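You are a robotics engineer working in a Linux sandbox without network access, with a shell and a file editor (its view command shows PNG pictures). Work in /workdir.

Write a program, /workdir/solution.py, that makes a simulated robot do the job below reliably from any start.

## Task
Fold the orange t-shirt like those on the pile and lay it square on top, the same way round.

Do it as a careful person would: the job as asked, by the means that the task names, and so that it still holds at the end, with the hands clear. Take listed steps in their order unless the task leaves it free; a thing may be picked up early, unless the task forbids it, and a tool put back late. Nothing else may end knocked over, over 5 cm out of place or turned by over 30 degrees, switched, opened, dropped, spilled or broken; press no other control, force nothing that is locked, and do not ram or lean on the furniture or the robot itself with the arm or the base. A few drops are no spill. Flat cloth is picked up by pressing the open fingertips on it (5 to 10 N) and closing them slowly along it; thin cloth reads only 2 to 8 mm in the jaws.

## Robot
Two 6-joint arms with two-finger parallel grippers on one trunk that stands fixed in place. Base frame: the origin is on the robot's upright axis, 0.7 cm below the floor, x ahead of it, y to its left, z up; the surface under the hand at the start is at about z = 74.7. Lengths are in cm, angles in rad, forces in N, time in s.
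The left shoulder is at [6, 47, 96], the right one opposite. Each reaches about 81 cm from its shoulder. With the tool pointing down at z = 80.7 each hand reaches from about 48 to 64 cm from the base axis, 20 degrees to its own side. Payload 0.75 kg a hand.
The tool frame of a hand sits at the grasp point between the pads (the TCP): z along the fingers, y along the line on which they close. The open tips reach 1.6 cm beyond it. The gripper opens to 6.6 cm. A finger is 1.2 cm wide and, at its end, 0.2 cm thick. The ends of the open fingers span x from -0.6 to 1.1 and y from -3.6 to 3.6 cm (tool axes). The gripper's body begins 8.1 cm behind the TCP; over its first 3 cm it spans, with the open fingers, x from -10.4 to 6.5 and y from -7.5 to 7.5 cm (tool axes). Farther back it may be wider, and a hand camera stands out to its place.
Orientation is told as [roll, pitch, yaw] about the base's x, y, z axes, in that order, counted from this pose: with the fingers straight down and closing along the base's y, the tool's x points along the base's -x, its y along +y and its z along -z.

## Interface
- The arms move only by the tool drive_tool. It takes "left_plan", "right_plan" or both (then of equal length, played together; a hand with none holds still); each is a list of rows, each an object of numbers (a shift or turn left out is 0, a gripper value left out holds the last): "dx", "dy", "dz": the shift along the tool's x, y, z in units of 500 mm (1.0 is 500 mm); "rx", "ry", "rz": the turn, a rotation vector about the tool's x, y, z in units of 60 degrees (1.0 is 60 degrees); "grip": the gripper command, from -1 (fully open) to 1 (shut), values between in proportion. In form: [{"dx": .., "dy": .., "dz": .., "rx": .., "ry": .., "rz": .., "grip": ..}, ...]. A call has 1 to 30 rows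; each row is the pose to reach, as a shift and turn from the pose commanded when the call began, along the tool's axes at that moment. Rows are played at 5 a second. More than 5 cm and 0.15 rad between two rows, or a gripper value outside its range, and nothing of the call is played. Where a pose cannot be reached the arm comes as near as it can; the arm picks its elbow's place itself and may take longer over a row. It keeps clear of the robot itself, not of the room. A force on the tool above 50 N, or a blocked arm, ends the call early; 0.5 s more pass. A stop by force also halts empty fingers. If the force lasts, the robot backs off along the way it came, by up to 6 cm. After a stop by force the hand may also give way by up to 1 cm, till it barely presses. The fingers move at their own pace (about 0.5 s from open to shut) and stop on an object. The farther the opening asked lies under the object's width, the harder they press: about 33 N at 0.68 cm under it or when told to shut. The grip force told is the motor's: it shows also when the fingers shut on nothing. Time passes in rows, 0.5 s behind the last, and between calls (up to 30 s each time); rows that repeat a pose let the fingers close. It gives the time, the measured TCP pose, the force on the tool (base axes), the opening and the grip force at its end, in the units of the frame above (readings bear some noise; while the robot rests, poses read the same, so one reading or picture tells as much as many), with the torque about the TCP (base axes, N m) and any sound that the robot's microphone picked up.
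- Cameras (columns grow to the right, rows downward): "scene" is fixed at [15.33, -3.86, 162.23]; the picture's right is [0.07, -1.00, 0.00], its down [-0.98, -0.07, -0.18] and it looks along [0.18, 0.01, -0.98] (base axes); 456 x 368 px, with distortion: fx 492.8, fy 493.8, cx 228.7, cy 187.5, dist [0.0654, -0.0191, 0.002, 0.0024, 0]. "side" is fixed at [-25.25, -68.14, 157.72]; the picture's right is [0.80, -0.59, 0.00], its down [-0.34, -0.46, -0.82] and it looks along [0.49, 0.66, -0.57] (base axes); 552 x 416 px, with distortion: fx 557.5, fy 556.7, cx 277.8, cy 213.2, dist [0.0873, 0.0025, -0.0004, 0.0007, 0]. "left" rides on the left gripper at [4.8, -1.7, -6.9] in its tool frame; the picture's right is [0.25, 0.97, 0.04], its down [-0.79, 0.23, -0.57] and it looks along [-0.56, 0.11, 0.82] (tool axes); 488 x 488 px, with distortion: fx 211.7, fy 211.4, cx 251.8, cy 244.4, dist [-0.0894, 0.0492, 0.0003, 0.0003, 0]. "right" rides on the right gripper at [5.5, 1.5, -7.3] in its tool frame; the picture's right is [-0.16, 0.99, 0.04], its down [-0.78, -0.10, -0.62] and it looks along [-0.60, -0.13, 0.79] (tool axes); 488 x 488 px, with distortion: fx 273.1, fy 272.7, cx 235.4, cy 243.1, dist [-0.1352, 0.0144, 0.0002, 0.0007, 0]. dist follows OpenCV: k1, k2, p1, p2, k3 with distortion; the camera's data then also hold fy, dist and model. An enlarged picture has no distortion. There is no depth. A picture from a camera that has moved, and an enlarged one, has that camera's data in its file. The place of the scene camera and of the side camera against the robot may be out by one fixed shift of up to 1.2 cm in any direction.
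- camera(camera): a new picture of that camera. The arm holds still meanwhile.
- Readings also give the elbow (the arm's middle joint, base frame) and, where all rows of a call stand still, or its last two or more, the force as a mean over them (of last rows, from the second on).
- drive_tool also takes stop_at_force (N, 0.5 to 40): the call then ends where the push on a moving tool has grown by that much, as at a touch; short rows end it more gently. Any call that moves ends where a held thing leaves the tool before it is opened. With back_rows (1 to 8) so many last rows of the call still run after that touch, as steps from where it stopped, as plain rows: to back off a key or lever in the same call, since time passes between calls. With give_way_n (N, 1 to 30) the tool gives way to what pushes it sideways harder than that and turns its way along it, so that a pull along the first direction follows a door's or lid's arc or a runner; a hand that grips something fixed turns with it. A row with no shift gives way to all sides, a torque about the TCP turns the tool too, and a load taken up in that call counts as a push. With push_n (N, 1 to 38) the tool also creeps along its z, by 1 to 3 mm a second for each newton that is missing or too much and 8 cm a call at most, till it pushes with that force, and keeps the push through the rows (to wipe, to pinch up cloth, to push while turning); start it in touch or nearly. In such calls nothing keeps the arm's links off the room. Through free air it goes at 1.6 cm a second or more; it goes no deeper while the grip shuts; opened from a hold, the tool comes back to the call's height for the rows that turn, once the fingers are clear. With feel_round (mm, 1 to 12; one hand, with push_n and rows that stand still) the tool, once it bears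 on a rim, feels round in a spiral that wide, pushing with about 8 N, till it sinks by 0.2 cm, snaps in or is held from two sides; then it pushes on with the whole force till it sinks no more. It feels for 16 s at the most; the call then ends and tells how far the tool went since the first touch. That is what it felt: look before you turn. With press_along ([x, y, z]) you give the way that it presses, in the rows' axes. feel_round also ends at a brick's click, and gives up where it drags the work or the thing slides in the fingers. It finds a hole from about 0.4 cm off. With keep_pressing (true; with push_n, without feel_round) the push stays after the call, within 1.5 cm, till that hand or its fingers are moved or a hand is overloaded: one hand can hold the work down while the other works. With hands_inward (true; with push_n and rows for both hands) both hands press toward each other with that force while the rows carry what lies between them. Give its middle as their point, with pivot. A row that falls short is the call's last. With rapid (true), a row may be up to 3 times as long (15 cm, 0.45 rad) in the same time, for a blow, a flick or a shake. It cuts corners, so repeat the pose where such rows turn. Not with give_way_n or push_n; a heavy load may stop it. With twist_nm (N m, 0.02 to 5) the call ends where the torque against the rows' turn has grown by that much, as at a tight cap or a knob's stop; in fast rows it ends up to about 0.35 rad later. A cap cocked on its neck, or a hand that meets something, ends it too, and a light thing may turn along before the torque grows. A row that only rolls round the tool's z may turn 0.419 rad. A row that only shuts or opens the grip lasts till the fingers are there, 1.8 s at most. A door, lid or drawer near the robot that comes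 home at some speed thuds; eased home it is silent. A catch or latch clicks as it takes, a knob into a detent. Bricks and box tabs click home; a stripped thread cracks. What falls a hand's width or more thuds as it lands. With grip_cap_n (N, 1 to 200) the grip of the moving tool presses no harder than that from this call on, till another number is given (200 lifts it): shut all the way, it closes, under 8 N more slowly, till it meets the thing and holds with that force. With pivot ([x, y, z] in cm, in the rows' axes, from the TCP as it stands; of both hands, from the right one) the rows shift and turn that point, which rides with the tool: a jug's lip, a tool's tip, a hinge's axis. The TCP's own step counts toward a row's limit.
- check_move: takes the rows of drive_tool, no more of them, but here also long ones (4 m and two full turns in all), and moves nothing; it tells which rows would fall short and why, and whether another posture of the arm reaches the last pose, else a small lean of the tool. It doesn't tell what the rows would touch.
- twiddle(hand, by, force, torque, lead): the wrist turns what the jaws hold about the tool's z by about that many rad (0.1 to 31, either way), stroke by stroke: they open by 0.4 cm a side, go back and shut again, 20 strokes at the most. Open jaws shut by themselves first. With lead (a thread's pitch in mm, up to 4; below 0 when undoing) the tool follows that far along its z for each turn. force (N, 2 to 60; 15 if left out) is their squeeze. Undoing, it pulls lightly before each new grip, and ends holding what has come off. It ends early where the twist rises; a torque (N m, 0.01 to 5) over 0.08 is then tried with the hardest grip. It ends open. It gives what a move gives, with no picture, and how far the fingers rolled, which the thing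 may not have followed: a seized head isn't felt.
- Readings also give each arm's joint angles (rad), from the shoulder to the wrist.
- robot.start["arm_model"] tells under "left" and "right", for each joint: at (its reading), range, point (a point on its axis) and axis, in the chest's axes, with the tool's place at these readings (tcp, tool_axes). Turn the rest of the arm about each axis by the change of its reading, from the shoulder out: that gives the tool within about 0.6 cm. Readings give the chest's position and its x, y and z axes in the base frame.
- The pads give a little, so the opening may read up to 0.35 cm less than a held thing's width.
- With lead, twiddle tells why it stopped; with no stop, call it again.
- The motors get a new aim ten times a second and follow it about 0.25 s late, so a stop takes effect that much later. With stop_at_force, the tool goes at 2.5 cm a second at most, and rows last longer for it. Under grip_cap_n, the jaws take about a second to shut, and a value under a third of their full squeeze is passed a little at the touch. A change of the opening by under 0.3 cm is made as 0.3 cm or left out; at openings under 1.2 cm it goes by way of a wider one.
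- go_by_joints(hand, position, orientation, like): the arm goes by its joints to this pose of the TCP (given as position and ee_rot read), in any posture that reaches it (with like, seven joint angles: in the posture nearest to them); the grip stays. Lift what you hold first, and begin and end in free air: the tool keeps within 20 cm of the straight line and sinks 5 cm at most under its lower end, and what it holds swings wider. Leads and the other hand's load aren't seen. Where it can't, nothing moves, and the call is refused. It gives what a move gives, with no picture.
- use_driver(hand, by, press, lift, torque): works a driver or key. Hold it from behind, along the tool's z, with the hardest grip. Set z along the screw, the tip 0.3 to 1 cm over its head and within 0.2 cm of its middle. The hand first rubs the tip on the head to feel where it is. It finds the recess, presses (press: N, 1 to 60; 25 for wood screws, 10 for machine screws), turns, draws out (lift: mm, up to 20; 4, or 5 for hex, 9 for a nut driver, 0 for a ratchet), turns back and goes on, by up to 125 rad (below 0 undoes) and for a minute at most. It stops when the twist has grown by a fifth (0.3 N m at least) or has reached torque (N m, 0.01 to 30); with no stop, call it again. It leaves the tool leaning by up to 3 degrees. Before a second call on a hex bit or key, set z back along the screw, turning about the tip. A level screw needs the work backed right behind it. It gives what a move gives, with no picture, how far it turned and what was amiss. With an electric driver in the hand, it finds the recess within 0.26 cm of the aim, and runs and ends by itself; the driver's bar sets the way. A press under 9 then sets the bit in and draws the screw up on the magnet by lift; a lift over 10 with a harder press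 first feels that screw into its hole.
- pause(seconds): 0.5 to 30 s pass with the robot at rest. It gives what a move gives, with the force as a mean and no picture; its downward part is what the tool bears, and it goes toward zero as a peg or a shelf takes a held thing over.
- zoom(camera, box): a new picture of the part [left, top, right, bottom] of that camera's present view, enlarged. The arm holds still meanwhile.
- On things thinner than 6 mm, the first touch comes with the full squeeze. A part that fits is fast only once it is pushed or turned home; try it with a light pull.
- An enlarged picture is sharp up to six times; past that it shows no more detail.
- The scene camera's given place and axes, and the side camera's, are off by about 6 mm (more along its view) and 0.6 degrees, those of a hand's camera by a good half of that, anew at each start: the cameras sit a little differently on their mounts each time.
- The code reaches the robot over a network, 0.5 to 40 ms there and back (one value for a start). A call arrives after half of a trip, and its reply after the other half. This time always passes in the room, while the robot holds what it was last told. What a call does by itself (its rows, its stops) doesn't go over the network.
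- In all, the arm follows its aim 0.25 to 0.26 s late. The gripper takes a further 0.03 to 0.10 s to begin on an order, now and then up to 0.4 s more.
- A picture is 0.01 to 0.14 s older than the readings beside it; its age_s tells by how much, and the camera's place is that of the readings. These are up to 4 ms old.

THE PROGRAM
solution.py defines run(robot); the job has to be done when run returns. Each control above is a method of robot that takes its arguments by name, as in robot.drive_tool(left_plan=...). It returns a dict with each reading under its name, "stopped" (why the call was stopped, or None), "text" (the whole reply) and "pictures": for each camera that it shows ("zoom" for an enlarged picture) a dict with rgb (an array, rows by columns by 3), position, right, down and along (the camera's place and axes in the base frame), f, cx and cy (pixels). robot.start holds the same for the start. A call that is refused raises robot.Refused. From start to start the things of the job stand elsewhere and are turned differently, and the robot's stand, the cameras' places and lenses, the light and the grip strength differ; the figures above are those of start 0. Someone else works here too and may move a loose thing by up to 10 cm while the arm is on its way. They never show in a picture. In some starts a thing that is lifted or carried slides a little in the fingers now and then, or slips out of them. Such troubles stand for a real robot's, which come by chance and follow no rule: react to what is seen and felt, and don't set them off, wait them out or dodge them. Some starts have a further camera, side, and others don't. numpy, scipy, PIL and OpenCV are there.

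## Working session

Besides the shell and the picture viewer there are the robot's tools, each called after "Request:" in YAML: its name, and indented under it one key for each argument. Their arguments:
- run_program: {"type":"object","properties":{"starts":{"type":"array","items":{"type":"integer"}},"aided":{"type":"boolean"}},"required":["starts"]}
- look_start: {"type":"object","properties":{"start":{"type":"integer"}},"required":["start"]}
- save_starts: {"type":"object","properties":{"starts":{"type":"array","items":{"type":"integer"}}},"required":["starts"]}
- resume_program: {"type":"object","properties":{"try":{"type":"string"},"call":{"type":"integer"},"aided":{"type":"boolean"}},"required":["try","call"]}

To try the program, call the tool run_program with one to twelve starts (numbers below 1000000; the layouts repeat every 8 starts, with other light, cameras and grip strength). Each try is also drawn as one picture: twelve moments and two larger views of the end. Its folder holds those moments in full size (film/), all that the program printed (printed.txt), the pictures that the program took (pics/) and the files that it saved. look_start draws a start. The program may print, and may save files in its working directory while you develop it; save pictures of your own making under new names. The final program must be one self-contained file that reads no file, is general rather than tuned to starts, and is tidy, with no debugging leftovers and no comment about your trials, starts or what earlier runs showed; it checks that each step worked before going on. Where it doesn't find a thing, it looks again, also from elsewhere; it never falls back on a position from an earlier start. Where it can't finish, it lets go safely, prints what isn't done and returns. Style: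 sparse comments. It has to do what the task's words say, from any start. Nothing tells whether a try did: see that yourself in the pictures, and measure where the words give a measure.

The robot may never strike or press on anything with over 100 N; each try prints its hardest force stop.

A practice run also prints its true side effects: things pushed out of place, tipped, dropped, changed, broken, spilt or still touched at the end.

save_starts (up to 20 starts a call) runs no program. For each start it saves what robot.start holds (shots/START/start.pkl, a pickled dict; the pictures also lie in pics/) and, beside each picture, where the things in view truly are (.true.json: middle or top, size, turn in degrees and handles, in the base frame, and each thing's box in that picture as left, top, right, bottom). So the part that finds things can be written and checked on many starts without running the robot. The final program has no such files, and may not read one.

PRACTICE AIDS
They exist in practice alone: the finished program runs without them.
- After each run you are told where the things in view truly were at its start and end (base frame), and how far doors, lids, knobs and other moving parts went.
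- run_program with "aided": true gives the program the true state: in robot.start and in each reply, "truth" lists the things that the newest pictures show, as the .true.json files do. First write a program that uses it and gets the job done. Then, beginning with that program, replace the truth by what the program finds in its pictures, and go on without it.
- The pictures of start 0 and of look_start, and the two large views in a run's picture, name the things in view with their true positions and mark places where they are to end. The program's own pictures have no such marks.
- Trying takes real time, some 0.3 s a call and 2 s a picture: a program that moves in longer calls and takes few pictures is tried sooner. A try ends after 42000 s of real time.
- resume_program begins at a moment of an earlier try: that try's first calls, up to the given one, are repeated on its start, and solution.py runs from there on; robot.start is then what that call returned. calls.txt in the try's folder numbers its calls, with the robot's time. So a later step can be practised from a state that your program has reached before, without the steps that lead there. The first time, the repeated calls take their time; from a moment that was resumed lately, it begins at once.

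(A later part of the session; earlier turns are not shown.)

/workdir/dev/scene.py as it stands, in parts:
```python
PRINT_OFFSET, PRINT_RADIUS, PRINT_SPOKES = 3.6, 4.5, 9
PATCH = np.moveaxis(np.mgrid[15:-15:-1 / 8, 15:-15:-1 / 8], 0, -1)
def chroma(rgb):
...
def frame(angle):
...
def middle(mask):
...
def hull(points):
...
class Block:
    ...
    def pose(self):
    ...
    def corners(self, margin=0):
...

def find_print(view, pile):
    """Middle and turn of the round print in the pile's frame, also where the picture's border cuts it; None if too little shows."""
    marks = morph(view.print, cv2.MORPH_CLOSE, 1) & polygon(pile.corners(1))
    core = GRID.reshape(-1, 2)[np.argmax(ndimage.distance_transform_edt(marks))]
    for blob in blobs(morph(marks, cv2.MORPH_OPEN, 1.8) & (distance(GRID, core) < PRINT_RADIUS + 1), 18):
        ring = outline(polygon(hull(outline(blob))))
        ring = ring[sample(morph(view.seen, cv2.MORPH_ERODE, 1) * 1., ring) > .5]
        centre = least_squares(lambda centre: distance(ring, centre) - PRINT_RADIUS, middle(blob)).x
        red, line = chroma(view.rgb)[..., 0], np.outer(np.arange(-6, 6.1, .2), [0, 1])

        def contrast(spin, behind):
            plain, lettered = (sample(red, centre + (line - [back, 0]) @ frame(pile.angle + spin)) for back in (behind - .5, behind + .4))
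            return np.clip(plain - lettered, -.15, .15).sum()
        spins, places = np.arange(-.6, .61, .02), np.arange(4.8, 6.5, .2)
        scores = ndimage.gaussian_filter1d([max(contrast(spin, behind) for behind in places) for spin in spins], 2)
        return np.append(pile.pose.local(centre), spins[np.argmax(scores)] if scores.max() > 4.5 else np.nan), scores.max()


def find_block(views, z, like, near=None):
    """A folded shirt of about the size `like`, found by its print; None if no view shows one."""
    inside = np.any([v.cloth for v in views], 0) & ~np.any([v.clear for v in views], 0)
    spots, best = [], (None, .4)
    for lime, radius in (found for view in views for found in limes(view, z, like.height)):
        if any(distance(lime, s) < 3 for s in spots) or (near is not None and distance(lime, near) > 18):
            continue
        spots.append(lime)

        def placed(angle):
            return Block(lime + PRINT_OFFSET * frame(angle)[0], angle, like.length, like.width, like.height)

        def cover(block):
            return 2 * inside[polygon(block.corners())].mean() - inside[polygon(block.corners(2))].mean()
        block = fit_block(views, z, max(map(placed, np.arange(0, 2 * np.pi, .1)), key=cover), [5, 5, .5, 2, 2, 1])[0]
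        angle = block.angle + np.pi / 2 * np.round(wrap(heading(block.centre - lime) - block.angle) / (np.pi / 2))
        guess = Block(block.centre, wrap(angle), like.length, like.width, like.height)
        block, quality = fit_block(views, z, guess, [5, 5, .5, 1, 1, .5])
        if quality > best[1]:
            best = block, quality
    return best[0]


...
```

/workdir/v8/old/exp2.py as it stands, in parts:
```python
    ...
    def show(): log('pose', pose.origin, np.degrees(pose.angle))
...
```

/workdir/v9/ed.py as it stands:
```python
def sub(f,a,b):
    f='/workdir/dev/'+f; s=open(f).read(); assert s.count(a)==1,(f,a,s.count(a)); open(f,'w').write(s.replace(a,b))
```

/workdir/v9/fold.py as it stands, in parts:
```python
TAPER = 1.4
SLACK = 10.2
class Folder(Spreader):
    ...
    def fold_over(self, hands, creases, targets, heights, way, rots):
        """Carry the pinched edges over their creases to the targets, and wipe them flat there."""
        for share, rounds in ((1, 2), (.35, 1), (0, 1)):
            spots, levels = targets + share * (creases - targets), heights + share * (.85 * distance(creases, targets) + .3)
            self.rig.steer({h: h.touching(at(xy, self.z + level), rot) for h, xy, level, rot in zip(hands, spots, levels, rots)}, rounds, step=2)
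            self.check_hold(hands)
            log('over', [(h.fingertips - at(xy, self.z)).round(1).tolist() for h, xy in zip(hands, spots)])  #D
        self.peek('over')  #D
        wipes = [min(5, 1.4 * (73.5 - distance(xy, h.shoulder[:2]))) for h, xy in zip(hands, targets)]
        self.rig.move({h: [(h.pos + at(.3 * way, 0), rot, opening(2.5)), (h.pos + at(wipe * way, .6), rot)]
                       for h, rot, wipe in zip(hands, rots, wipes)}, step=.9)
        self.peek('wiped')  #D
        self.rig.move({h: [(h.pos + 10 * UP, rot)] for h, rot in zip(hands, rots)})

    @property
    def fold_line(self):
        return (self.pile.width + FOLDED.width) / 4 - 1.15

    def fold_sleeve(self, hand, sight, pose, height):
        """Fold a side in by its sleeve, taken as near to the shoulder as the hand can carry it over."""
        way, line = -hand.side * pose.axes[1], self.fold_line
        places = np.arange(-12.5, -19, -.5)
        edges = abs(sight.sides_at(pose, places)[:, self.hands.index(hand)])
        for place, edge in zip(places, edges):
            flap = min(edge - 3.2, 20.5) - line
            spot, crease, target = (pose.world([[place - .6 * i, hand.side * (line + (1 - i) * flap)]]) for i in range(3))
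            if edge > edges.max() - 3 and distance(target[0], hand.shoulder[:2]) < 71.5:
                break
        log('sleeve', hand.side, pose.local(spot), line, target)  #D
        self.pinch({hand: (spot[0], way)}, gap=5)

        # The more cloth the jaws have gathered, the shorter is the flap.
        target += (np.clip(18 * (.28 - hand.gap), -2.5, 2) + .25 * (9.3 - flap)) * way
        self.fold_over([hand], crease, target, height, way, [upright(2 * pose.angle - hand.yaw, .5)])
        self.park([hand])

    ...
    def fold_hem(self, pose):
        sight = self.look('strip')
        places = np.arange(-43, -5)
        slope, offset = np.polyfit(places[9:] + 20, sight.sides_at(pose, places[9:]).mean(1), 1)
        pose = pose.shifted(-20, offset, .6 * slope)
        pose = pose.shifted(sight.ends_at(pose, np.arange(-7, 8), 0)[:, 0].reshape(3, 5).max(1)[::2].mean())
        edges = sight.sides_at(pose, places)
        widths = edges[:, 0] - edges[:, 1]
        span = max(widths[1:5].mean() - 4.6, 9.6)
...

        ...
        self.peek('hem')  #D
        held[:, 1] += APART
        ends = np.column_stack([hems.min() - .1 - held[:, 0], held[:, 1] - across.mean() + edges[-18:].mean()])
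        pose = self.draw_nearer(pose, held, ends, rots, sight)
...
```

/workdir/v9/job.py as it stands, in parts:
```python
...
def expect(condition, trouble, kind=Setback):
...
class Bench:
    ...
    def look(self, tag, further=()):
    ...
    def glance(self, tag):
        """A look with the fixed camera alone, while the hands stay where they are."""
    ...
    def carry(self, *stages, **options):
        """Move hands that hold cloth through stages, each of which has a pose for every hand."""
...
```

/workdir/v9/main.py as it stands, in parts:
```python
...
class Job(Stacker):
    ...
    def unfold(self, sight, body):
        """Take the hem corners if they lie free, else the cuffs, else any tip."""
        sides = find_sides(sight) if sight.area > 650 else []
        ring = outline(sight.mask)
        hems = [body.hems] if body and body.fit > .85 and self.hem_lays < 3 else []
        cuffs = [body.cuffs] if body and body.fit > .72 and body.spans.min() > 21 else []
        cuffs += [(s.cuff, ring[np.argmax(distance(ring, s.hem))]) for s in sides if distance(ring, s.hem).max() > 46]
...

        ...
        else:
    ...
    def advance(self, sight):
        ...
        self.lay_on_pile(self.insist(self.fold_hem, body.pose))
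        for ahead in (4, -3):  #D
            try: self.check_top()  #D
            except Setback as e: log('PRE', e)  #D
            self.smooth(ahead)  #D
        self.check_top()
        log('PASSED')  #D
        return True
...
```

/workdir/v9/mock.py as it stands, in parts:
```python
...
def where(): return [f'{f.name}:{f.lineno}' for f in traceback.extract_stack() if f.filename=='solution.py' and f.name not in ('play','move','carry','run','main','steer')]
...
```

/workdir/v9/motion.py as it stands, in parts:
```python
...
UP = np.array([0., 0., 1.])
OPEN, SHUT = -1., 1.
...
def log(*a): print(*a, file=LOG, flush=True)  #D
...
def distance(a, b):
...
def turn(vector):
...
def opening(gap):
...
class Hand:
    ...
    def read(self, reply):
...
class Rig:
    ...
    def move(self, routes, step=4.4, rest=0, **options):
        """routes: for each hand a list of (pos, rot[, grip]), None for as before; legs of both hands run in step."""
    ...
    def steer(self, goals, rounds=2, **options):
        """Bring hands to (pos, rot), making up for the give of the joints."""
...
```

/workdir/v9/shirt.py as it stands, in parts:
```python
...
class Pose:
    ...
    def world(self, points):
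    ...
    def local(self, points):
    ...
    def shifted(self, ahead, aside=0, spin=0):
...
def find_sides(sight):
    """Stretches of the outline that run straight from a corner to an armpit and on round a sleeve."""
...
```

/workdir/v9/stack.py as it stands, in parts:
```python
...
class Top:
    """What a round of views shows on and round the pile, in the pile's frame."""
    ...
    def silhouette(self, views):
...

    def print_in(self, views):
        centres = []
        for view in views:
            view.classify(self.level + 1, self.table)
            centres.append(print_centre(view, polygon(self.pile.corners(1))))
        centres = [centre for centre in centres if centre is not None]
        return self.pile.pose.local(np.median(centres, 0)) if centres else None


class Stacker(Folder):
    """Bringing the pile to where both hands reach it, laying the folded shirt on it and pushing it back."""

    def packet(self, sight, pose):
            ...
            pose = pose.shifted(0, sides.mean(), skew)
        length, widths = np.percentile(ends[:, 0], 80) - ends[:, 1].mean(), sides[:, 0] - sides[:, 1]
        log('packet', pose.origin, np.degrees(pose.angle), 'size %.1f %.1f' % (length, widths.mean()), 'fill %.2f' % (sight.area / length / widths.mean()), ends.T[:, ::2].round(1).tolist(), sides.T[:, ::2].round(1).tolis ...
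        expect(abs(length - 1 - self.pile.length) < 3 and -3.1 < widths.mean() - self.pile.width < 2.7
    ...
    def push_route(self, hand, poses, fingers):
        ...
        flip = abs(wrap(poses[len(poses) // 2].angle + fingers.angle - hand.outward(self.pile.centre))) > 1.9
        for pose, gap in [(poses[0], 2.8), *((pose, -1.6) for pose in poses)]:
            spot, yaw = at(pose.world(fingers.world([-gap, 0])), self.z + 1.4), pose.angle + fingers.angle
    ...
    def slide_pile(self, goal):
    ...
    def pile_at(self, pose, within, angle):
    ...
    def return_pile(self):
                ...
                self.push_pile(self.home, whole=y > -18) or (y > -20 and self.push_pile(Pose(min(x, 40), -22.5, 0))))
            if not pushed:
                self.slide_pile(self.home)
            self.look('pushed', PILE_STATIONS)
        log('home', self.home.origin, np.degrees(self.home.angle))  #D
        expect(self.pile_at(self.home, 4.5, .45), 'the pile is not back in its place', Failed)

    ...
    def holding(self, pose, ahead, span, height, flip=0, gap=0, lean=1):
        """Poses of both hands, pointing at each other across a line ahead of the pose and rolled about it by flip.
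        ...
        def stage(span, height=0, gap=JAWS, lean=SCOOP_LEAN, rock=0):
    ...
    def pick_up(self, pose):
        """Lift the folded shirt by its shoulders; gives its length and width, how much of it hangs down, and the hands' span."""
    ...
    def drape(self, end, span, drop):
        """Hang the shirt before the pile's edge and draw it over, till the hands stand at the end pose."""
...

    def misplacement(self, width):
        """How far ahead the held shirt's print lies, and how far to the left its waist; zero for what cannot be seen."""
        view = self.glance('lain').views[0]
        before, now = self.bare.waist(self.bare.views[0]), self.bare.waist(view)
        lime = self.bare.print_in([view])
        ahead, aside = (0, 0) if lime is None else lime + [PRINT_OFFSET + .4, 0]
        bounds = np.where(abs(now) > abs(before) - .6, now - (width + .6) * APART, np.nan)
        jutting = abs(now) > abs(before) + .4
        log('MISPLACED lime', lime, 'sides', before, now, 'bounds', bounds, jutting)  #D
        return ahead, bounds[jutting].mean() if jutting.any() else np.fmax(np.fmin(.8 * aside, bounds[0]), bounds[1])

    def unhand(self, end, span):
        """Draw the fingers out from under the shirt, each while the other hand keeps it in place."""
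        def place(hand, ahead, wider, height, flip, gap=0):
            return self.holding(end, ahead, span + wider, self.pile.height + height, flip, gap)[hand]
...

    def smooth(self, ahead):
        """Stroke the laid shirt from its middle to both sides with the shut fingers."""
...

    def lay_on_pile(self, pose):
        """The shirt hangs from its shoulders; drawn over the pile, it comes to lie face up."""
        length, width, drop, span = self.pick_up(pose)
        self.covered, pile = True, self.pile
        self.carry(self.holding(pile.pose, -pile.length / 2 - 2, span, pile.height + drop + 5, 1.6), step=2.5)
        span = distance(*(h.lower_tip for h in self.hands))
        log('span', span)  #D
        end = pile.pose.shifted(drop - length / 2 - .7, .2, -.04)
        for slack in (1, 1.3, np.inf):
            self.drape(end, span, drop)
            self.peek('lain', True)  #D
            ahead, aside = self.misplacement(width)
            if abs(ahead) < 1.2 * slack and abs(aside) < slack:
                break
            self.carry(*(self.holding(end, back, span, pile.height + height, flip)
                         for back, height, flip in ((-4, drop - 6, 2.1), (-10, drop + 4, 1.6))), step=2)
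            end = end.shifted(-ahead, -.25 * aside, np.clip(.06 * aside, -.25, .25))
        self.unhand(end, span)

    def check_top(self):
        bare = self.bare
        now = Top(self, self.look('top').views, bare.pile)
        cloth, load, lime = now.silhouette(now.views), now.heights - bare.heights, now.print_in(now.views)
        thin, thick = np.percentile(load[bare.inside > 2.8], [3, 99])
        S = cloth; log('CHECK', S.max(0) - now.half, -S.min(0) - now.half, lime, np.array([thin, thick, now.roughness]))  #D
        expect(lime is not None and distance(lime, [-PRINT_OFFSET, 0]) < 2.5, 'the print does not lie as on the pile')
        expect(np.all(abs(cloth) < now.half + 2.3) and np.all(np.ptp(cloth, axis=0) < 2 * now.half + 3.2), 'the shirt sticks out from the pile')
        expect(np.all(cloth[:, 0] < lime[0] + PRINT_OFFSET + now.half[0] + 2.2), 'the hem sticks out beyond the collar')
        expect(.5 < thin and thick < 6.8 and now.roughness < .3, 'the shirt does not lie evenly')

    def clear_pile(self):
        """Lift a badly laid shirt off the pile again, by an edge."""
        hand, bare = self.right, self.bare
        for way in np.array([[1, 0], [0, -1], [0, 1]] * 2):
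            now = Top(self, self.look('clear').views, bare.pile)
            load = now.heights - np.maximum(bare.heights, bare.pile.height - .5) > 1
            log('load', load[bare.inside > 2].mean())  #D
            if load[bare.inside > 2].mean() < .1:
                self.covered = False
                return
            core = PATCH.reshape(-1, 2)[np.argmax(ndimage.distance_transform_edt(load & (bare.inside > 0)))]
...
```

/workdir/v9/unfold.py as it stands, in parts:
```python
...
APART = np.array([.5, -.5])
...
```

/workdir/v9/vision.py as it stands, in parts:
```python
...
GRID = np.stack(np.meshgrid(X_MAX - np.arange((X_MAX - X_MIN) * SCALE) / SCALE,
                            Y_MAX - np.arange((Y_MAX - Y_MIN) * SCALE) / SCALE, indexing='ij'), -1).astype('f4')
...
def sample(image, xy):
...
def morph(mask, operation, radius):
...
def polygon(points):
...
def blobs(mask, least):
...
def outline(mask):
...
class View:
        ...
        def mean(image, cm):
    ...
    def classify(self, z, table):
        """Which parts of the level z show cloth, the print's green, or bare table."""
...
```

View /workdir/m.png

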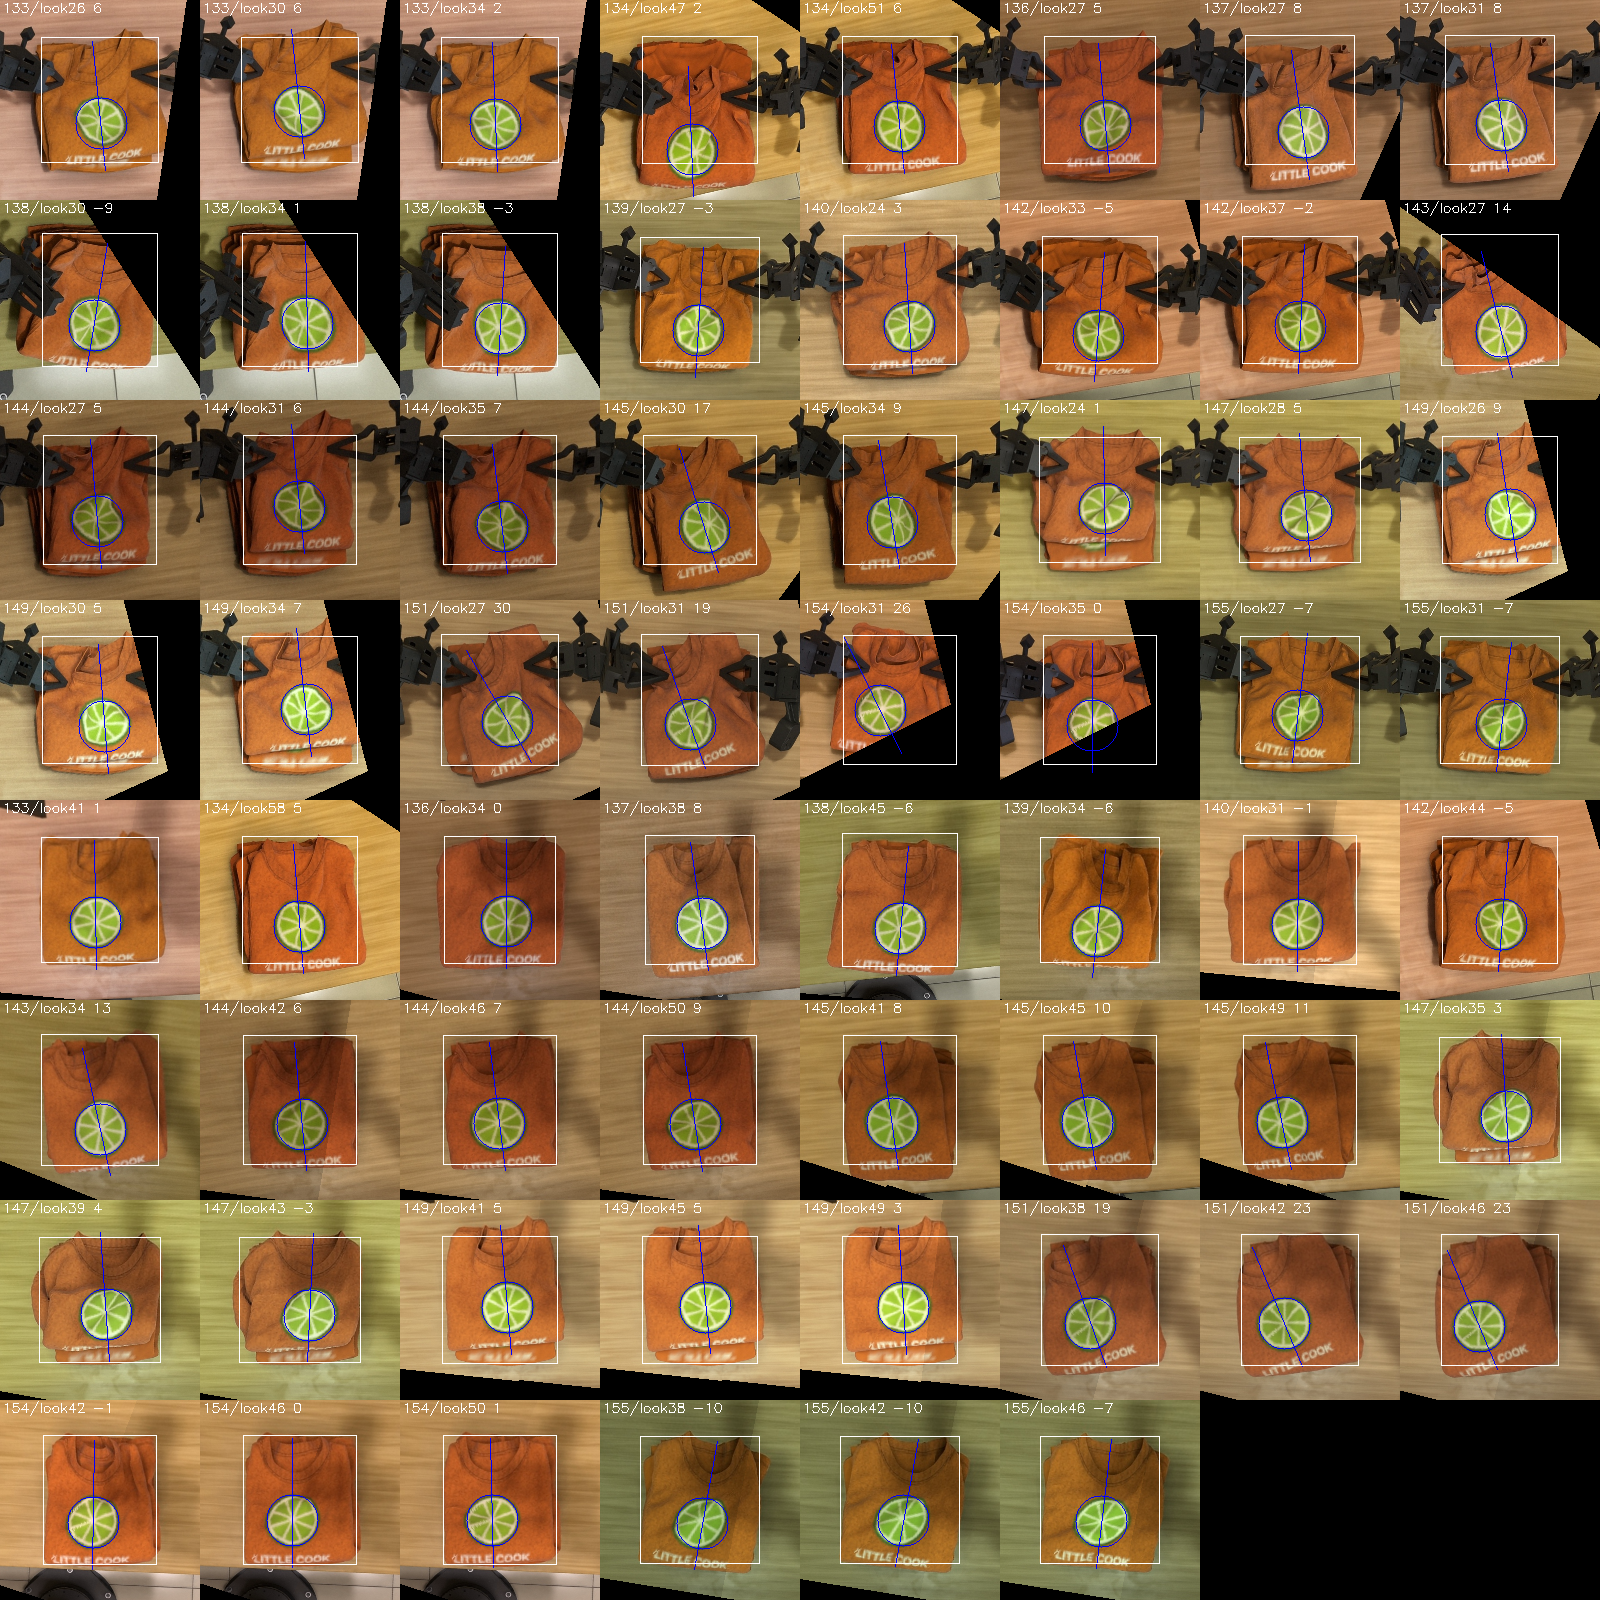

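```bash
cd /workdir/dev; PYTHONPATH=. python3 - <<'E'
from ed import sub
s=open('scene.py').read(); a=s.index("def find_print"); b=s.index("\n\ndef find_block")
s=s[:a]+'''def lettering_turn(view, centre, angle):
    """How far the lettering under the round print is turned from running across that heading; NaN if it does not show."""
    red, line = np.where(view.seen, chroma(view.rgb)[..., 0], np.nan), np.outer(np.arange(-6, 6.1, .2), [0, 1])

    def contrast(spin, behind):
        plain, lettered = (sample(red, centre + (line - [back, 0]) @ frame(angle + spin)) for back in (behind - .5, behind + .4))
        return np.nansum(np.clip(plain - lettered, -.15, .15))
    spins = np.arange(-.6, .61, .02)
    scores = ndimage.gaussian_filter1d([max(contrast(spin, behind) for behind in np.arange(4.8, 6.5, .2)) for spin in spins], 2)
    return spins[np.argmax(scores)] if scores.max() > 5.5 else np.nan


def find_print(view, pile):
    """Middle and turn of the print in the pile's frame, also where the picture's border cuts it; NaN if too little shows."""
    marks = morph(view.print, cv2.MORPH_CLOSE, 1) & polygon(pile.corners(1))
    core = GRID.reshape(-1, 2)[np.argmax(ndimage.distance_transform_edt(marks))]
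    for blob in blobs(morph(marks, cv2.MORPH_OPEN, 1.8) & (distance(GRID, core) < PRINT_RADIUS + 1), 18):
        ring = outline(polygon(hull(outline(blob))))
        ring = ring[sample(morph(view.seen, cv2.MORPH_ERODE, 1) * 1., ring) > .5]
        centre = least_squares(lambda centre: distance(ring, centre) - PRINT_RADIUS, middle(blob)).x
        return *pile.pose.local(centre), lettering_turn(view, centre, pile.angle)
    return np.nan, np.nan, np.nan
'''+s[b:]
open('scene.py','w').write(s)
sub('scene.py','PRINT_OFFSET, PRINT_RADIUS, PRINT_SPOKES = 3.6, 4.5, 9','PRINT_OFFSET, PRINT_RADIUS, PRINT_TO_COLLAR = 3.6, 4.5, 12')

s=open('stack.py').read()
def swap(start,stop,new):
    global s
    a=s.index(start); b=s.index(stop,a); s=s[:a]+new+s[b:]
swap("    def print_in(","\n\nclass Stacker",'''    def print_in(self, views):
        """How far the print lies ahead of its due place and to the left of it, and its turn; NaN for what no view shows."""
        for view in views:
            view.classify(self.level + 1, self.table)
        found = np.ma.masked_invalid([find_print(view, self.pile) for view in views])
        return np.ma.median(found, 0).filled(np.nan) + [PRINT_OFFSET, 0, 0]
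''')
swap("    def misplacement(","    def unhand(",'''    def misplacement(self, width):
        """How far the held shirt lies ahead, how far to the left at its waist and at its collar, and its turn."""
        view = self.glance('lain').views[0]
        before, now = self.bare.waist(self.bare.views[0]), self.bare.waist(view)
        *offset, spin = self.bare.print_in([view]) + [.4, 0, -.02]
        ahead, aside = np.nan_to_num(offset)
        bounds = np.where(abs(now) > abs(before) - .6, now - (width + .6) * APART, np.nan)
        jutting = abs(now) > abs(before) + .4
        waist = bounds[jutting].mean() if jutting.any() else np.fmax(np.fmin(.8 * aside, bounds[0]), bounds[1])
        log('MISPLACED lime', np.array([*offset, spin]), 'waist %.1f' % waist, 'sides', before, now, 'bounds', bounds, jutting)  #D
        spin = np.nan_to_num(spin, nan=-waist / 14)
        return ahead, waist, aside + PRINT_TO_COLLAR * spin, spin

''')
swap("    def smooth(","    def clear_pile(",'''    def lay_on_pile(self, pose):
        """The shirt hangs from its shoulders; drawn over the pile, it comes to lie face up."""
        length, width, drop, span = self.pick_up(pose)
        self.covered, pile = True, self.pile
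        self.carry(self.holding(pile.pose, -pile.length / 2 - 2, span, pile.height + drop + 5, 1.6), step=2.5)
        span = distance(*(h.lower_tip for h in self.hands))
        log('span', span)  #D
        aim = np.array([drop - length / 2 - 1.2, 0, -.06])
        for slack in (1, 1.2, 1.5, np.inf):
            end = pile.pose.shifted(*aim)
            log('AIM', aim)  #D
            self.drape(end, span, drop)
            ahead, waist, collar, spin = self.misplacement(width)
            if np.all(np.abs([ahead, waist, collar, spin]) < slack * np.array([1.1, 1.1, 1.7, .12])):
                break
            self.carry(*(self.holding(end, back, span, pile.height + height, flip)
                         for back, height, flip in ((-4, drop - 6, 2.1), (-10, drop + 4, 1.6))), step=2)
            swing = np.clip(aim[2] - .8 * spin, -.3, .2) - aim[2]
            aim -= ahead, .6 * (waist - 12 * swing) + .4 * (collar + 2 * swing), -swing
        self.unhand(end, span)

    def smooth(self, ahead, aside):
        """Stroke the laid shirt from its middle to both sides with the shut fingers, farther towards `aside`."""
        def places(span, height, shift=0):
            return self.holding(self.bare.pile.pose.shifted(0, shift), ahead, span, self.pile.height + height)
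        self.rig.move({h: [(pos + 10 * UP, rot, SHUT), (pos, rot)] for h, (pos, rot) in places(6, 6).items()}, rest=1)
        self.rig.steer(places(6, 1), step=1.5)
        stages = [places(span - abs(aside), height, aside) for span, height in ((13, 1), (18, 3), (19, 12))]
        self.rig.move({h: [(stage[h][0] + h.lag, stage[h][1]) for stage in stages] for h in self.hands}, step=1)

    def inspect(self):
        return Top(self, self.look('top').views, self.bare.pile)

    def tidy(self):
        """Smooth the laid shirt where it needs it, and make sure that it lies like those below it."""
        now = self.inspect()
        for place in (4, -3):
            _, aside, spin = np.nan_to_num(now.print_in(now.views))
            if now.roughness < .21:
                break
            try: self.check_top(now)  #D
            except Setback as e: log('PRE', e)  #D
            self.smooth(place, np.clip(-.7 - aside - (place + PRINT_OFFSET) * spin, -2.2, 2.2))
            now = self.inspect()
        self.check_top(now)

    def check_top(self, now):
        cloth, (ahead, aside, spin) = now.silhouette(now.views), now.print_in(now.views)
        thin, thick = np.percentile((now.heights - self.bare.heights)[now.inside > 2.8], [3, 99])
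        S = cloth; log('CHECK', S.max(0) - now.half, -S.min(0) - now.half, np.array([ahead, aside, spin, aside + 12 * spin]), np.array([thin, thick, now.roughness]))  #D
        spin = np.nan_to_num(spin)
        expect(np.hypot(ahead, aside) < 2.5, 'the print does not lie as on the pile')
        expect(abs(spin) < .19 and abs(aside + PRINT_TO_COLLAR * spin) < 2.8, 'the shirt does not lie square')
        expect(np.all(abs(cloth) < now.half + 2.3) and np.all(np.ptp(cloth, axis=0) < 2 * now.half + 3.2), 'the shirt sticks out from the pile')
        expect(np.all(cloth[:, 0] < ahead + now.half[0] + 2.2), 'the hem sticks out beyond the collar')
        expect(.5 < thin and thick < 6.8 and now.roughness < .3, 'the shirt does not lie evenly')

''')
open('stack.py','w').write(s)
sub('stack.py',"now = Top(self, self.look('clear').views, bare.pile)","now = self.inspect()")
sub('stack.py',"(pose, -1.6) for pose","(pose, -.4) for pose")
sub('stack.py',"""            if not pushed:
                self.slide_pile(self.home)
""","""            if not pushed:
                if self.covered and self.pile_at(self.home, 4.5, .45):
                    break
                self.slide_pile(self.home)
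""")
sub('stack.py',"sides[:, 0] - sides[:, 1]\n        log('packet'","sides[:, 0] - sides[:, 1] - abs(pose.axes[0, 1])\n        log('packet'")
sub('main.py',"""        for ahead in (4, -3):  #D
            try: self.check_top()  #D
            except Setback as e: log('PRE', e)  #D
            self.smooth(ahead)  #D
        self.check_top()
""","        self.tidy()\n")
sub('main.py','''        """Take the hem corners if they lie free, else the cuffs, else any tip."""
        sides = find_sides(sight) if sight.area > 650 else []
        ring = outline(sight.mask)
        hems = [body.hems] if body and body.fit > .85 and self.hem_lays < 3 else []
''','''        """Take the hem corners if they lie free, else the cuffs, else any tip; begin anew if the hem has not helped."""
        sides = find_sides(sight) if sight.area > 650 else []
        if self.hem_lays > 2:
            body, sides, self.lead = None, [], None
        ring = outline(sight.mask)
        hems = [body.hems] if body and body.fit > .85 else []
''')
sub('fold.py','TAPER = 1.4','TAPER = 1.1')
sub('fold.py','/ 4 - 1.15','/ 4 - .95')
sub('fold.py','hems.min() - .1 -','hems.min() + .25 -')
sub('fold.py',"""        self.rig.move({h: [(h.pos + 10 * UP, rot)] for h, rot in zip(hands, rots)})
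""","""
        # Drawn back along their length, the fingers do not fork the cloth up again.
        clear = {h: h.pos + 1.5 * UP - 4 * h.rot[:, 2] for h in hands}
        self.rig.move({h: [(clear[h], None, opening(4)), (clear[h] + 6 * UP, rot)] for h, rot in zip(hands, rots)}, step=2)
""")
sub('fold.py',"""        for place, edge in zip(places, edges):
            flap = min(edge - 3.2, 20.5) - line
            spot, crease, target = (pose.world([[place - .6 * i, hand.side * (line + (1 - i) * flap)]]) for i in range(3))
            if edge > edges.max() - 3 and distance(target[0], hand.shoulder[:2]) < 71.5:
                break
""","""        flaps = np.minimum(edges - 3.2, 20.5) - line
        courses = np.array([pose.world(np.column_stack([places - .6 * i, hand.side * (line + (1 - i) * flaps)])) for i in range(3)])
        best = np.argmin(np.maximum(0, edges.max() - 3 - edges) + 2 * np.maximum(0, distance(courses[2], hand.shoulder[:2]) - 71.5))
        (spot, crease, target), flap = courses[:, [best]], flaps[best]
""")
E
cat build.sh t_full.py; grep -n "class \|def " mock.py
```

```text
#!/bin/bash
cd /workdir/dev
for f in "$@"; do cat $f.py; echo; echo; done > ../solution.py
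python3 -m py_compile ../solution.py && wc -l ../solution.py; rm -rf ../__pycache__
import sys; sys.path.insert(0,'/workdir/dev')
from mock import *
ns=load(); J=ns['Job']
H=ns['HALF']; F=np.vstack([H,H[::-1]*[1,-1]])
A=F.copy(); A[:,1]=A[:,1].clip(None,9.5); B=A.copy(); B[:,1]=B[:,1].clip(-9.5); P=B.copy(); P[:,0]=P[:,0].clip(-22.6); T=F.copy(); T[:,0]=T[:,0].clip(None,-14)
D=np.vstack([H[:7],[[-14,-26.3]],H[2::-1]*[1,-1]])
PILES=list(zip([(49.4,-36.4),(48.4,-26.4),(41.8,-33.2),(47,-44.6),(38.6,-38),(53.8,-19.7),(50.9,-34.5),(42.7,-45.1)], [24,-36,41,-83,48,-2,18,33]))
def state(poly):
    m.shapes=[(np.array(poly,float),ORANGE)] if poly is not None else []; m.tee=dict(name='orange t-shirt',top_z=76,corners=[[0,0,0]],own_corners=[],neck=[49,39,0],lies_open=.5)
def after(name,then):
    f=getattr(J,name)
    def g(self,*a,**k):
        r=f(self,*a,**k); then(self,*a); return r
    setattr(J,name,g)
after('trail',lambda s,h,*a: state(np.array([[40,-6],[48,6],[46,24],[34,24],[33,6]])*[1,h.side]))
def taut(s):
    m.n+=1; state(place((D-D[6])*[1,-1],[28.5,-26],.65) if m.n==1 else place(T,[14.5,0],np.pi))
after('lay_taut',taut)
def hem(s):
    m.k+=1; state(place(F,[73,m.y],m.a))
    if m.k==1: m.shapes.append((np.array([[58+4*np.cos(a),4*np.sin(a)] for a in np.arange(0,6.2,.3)]),(160,200,80)))
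after('lay_by_hem',hem)
f0=J.look
def lk(self,tag,*a):
    m.tag=tag
    if tag=='across': state([[27,-5],[57,-5],[56,25],[28,25]])
    return f0(self,tag,*a)
J.look=lk
S=np.array([[0,9.5],[-20,9.5],[-44,17],[-46.6,10]]); S=np.vstack([S,S[::-1]*[1,-1]])
after('fold_sleeve',lambda s,*a: state(place(S,[73,m.y],m.a)))
after('fold_corners',lambda s,*a: state(place(B,[73,m.y],m.a)))
after('fold_hem',lambda s,*a: state(place(P,[60,m.y],m.a)))
def sl(self,hand,p,*a):
    if hand.side<0: a,b=p; m.pile=(b.origin-2*ns['unit'](b.origin-a.origin),b.angle)
def tw(self,p,g,spin): b=ns['Pose'](*g,p.angle+.8*spin); state(place(P,b.world([11.3,0]),b.angle))
after('tow',tw)
after('slide',sl)
def mp(self,w):
    f1(self,w); m.j+=1; return (2,2*(k%3-1)) if m.j==1 else (0,0)
f1=J.misplacement; J.misplacement=mp
after('lay_on_pile',lambda s,*a: (state(None),setattr(m,'load',2 if m.again else 9),setattr(m,'again',1)))
ns['relief']=lambda *a: np.zeros((240,240))+5+m.load
def rel(s):
    if m.load==9 and s.count>m.c0+0 and 'clear' in m.tag: m.load=0; state(place(F,[73,m.y],m.a))
after('release',rel)
after('push_pile',lambda s,*a: setattr(m,'pile',(s.pile.centre*1.,s.pile.angle)))
for k in map(int,sys.argv[1]):
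    print('layout',k); m=Mock(); m.n=m.k=m.j=m.load=m.c0=0; m.again=k!=2; m.y=2*(k%3-1); m.a=.04*(k%3-1); m.pile=np.array(PILES[k][0]),np.radians(PILES[k][1]); state([[40,0],[56,2],[58,18],[42,20]]); ns['run'](m)
7:def where(): return [f'{f.name}:{f.lineno}' for f in traceback.extract_stack() if f.filename=='solution.py' and f.name not in ('play','move','carry','run','main','steer')]
8:class Refused(Exception): pass
9:class Mock:
11:    def __init__(self, k=0):
24:    def say(self, *a):
27:    def px(self, p): return ((np.array([110, 90]) - np.asarray(p, float)) * 10)[..., ::-1]
28:    def poly(self, p):
30:    def reply(self, **kw):
36:    def drive_tool(self, left_plan=None, right_plan=None, **o):
58:    def go_by_joints(self, hand, position, orientation):
60:    def zoom(self, camera, box):
66:        def hit(z): return e[:2] + d[..., :2] * ((z - e[2]) / np.minimum(d[..., 2], -.01))[..., None]
76:    def camera(self, camera):
81:def place(p, xy, a): return np.array(p) @ np.array([[np.cos(a), np.sin(a)], [-np.sin(a), np.cos(a)]]) + xy
82:def load():
```

```bash
cd /workdir/dev; wc -l *.py | tail -60; cat t_full.py; cat build.sh
```

```text
     2 ed.py
     5 exp.py
    36 exp5.py
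    34 exp6.py
    34 exp7.py
    26 exp8.py
     9 exp9.py
   116 fold.py
    25 ik.py
   255 job.py
     7 known.py
    27 last.py
    18 m2.py
   109 main.py
    14 mkknown.py
    83 mock.py
    18 mont.py
   213 motion.py
    26 off.py
    19 pairs.py
    20 pk.py
    10 raw.py
    18 raw2.py
    11 rows.py
   224 scene.py
    20 seq.py
    15 shim.py
   112 shirt.py
    10 show.py
     6 snaps.py
   359 stack.py
    14 t_body.py
    25 t_corn.py
     9 t_cov.py
    14 t_cov2.py
    18 t_diff.py
    25 t_exp.py
    48 t_full.py
    17 t_half.py
    11 t_lag.py
    16 t_lay.py
    19 t_lime.py
    13 t_miss.py
    15 t_mock.py
    23 t_mock7.py
    13 t_neck.py
     8 t_pile.py
    18 t_pile2.py
    12 t_rereg.py
     9 t_roll.py
    15 t_side.py
    20 t_sl.py
    17 t_st.py
    31 t_st2.py
    19 t_top.py
   146 unfold.py
    24 util.py
     1 var.py
   232 vision.py
  2753 total
import sys; sys.path.insert(0,'/workdir/dev')
from mock import *
ns=load(); J=ns['Job']
H=ns['HALF']; F=np.vstack([H,H[::-1]*[1,-1]])
A=F.copy(); A[:,1]=A[:,1].clip(None,9.5); B=A.copy(); B[:,1]=B[:,1].clip(-9.5); P=B.copy(); P[:,0]=P[:,0].clip(-22.6); T=F.copy(); T[:,0]=T[:,0].clip(None,-14)
D=np.vstack([H[:7],[[-14,-26.3]],H[2::-1]*[1,-1]])
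PILES=list(zip([(49.4,-36.4),(48.4,-26.4),(41.8,-33.2),(47,-44.6),(38.6,-38),(53.8,-19.7),(50.9,-34.5),(42.7,-45.1)], [24,-36,41,-83,48,-2,18,33]))
def state(poly):
    m.shapes=[(np.array(poly,float),ORANGE)] if poly is not None else []; m.tee=dict(name='orange t-shirt',top_z=76,corners=[[0,0,0]],own_corners=[],neck=[49,39,0],lies_open=.5)
def after(name,then):
    f=getattr(J,name)
    def g(self,*a,**k):
        r=f(self,*a,**k); then(self,*a); return r
    setattr(J,name,g)
after('trail',lambda s,h,*a: state(np.array([[40,-6],[48,6],[46,24],[34,24],[33,6]])*[1,h.side]))
def taut(s):
    m.n+=1; state(place((D-D[6])*[1,-1],[28.5,-26],.65) if m.n==1 else place(T,[14.5,0],np.pi))
after('lay_taut',taut)
def hem(s):
    m.k+=1; state(place(F,[73,m.y],m.a))
    if m.k==1: m.shapes.append((np.array([[58+4*np.cos(a),4*np.sin(a)] for a in np.arange(0,6.2,.3)]),(160,200,80)))
after('lay_by_hem',hem)
f0=J.look
def lk(self,tag,*a):
    m.tag=tag
    if tag=='across': state([[27,-5],[57,-5],[56,25],[28,25]])
    return f0(self,tag,*a)
J.look=lk
S=np.array([[0,9.5],[-20,9.5],[-44,17],[-46.6,10]]); S=np.vstack([S,S[::-1]*[1,-1]])
after('fold_sleeve',lambda s,*a: state(place(S,[73,m.y],m.a)))
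after('fold_corners',lambda s,*a: state(place(B,[73,m.y],m.a)))
after('fold_hem',lambda s,*a: state(place(P,[60,m.y],m.a)))
def sl(self,hand,p,*a):
    if hand.side<0: a,b=p; m.pile=(b.origin-2*ns['unit'](b.origin-a.origin),b.angle)
def tw(self,p,g,spin): b=ns['Pose'](*g,p.angle+.8*spin); state(place(P,b.world([11.3,0]),b.angle))
after('tow',tw)
after('slide',sl)
def mp(self,w):
    f1(self,w); m.j+=1; return (2,2*(k%3-1)) if m.j==1 else (0,0)
f1=J.misplacement; J.misplacement=mp
after('lay_on_pile',lambda s,*a: (state(None),setattr(m,'load',2 if m.again else 9),setattr(m,'again',1)))
ns['relief']=lambda *a: np.zeros((240,240))+5+m.load
def rel(s):
    if m.load==9 and s.count>m.c0+0 and 'clear' in m.tag: m.load=0; state(place(F,[73,m.y],m.a))
after('release',rel)
after('push_pile',lambda s,*a: setattr(m,'pile',(s.pile.centre*1.,s.pile.angle)))
for k in map(int,sys.argv[1]):
    print('layout',k); m=Mock(); m.n=m.k=m.j=m.load=m.c0=0; m.again=k!=2; m.y=2*(k%3-1); m.a=.04*(k%3-1); m.pile=np.array(PILES[k][0]),np.radians(PILES[k][1]); state([[40,0],[56,2],[58,18],[42,20]]); ns['run'](m)
#!/bin/bash
cd /workdir/dev
for f in "$@"; do cat $f.py; echo; echo; done > ../solution.py
python3 -m py_compile ../solution.py && wc -l ../solution.py; rm -rf ../__pycache__
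```

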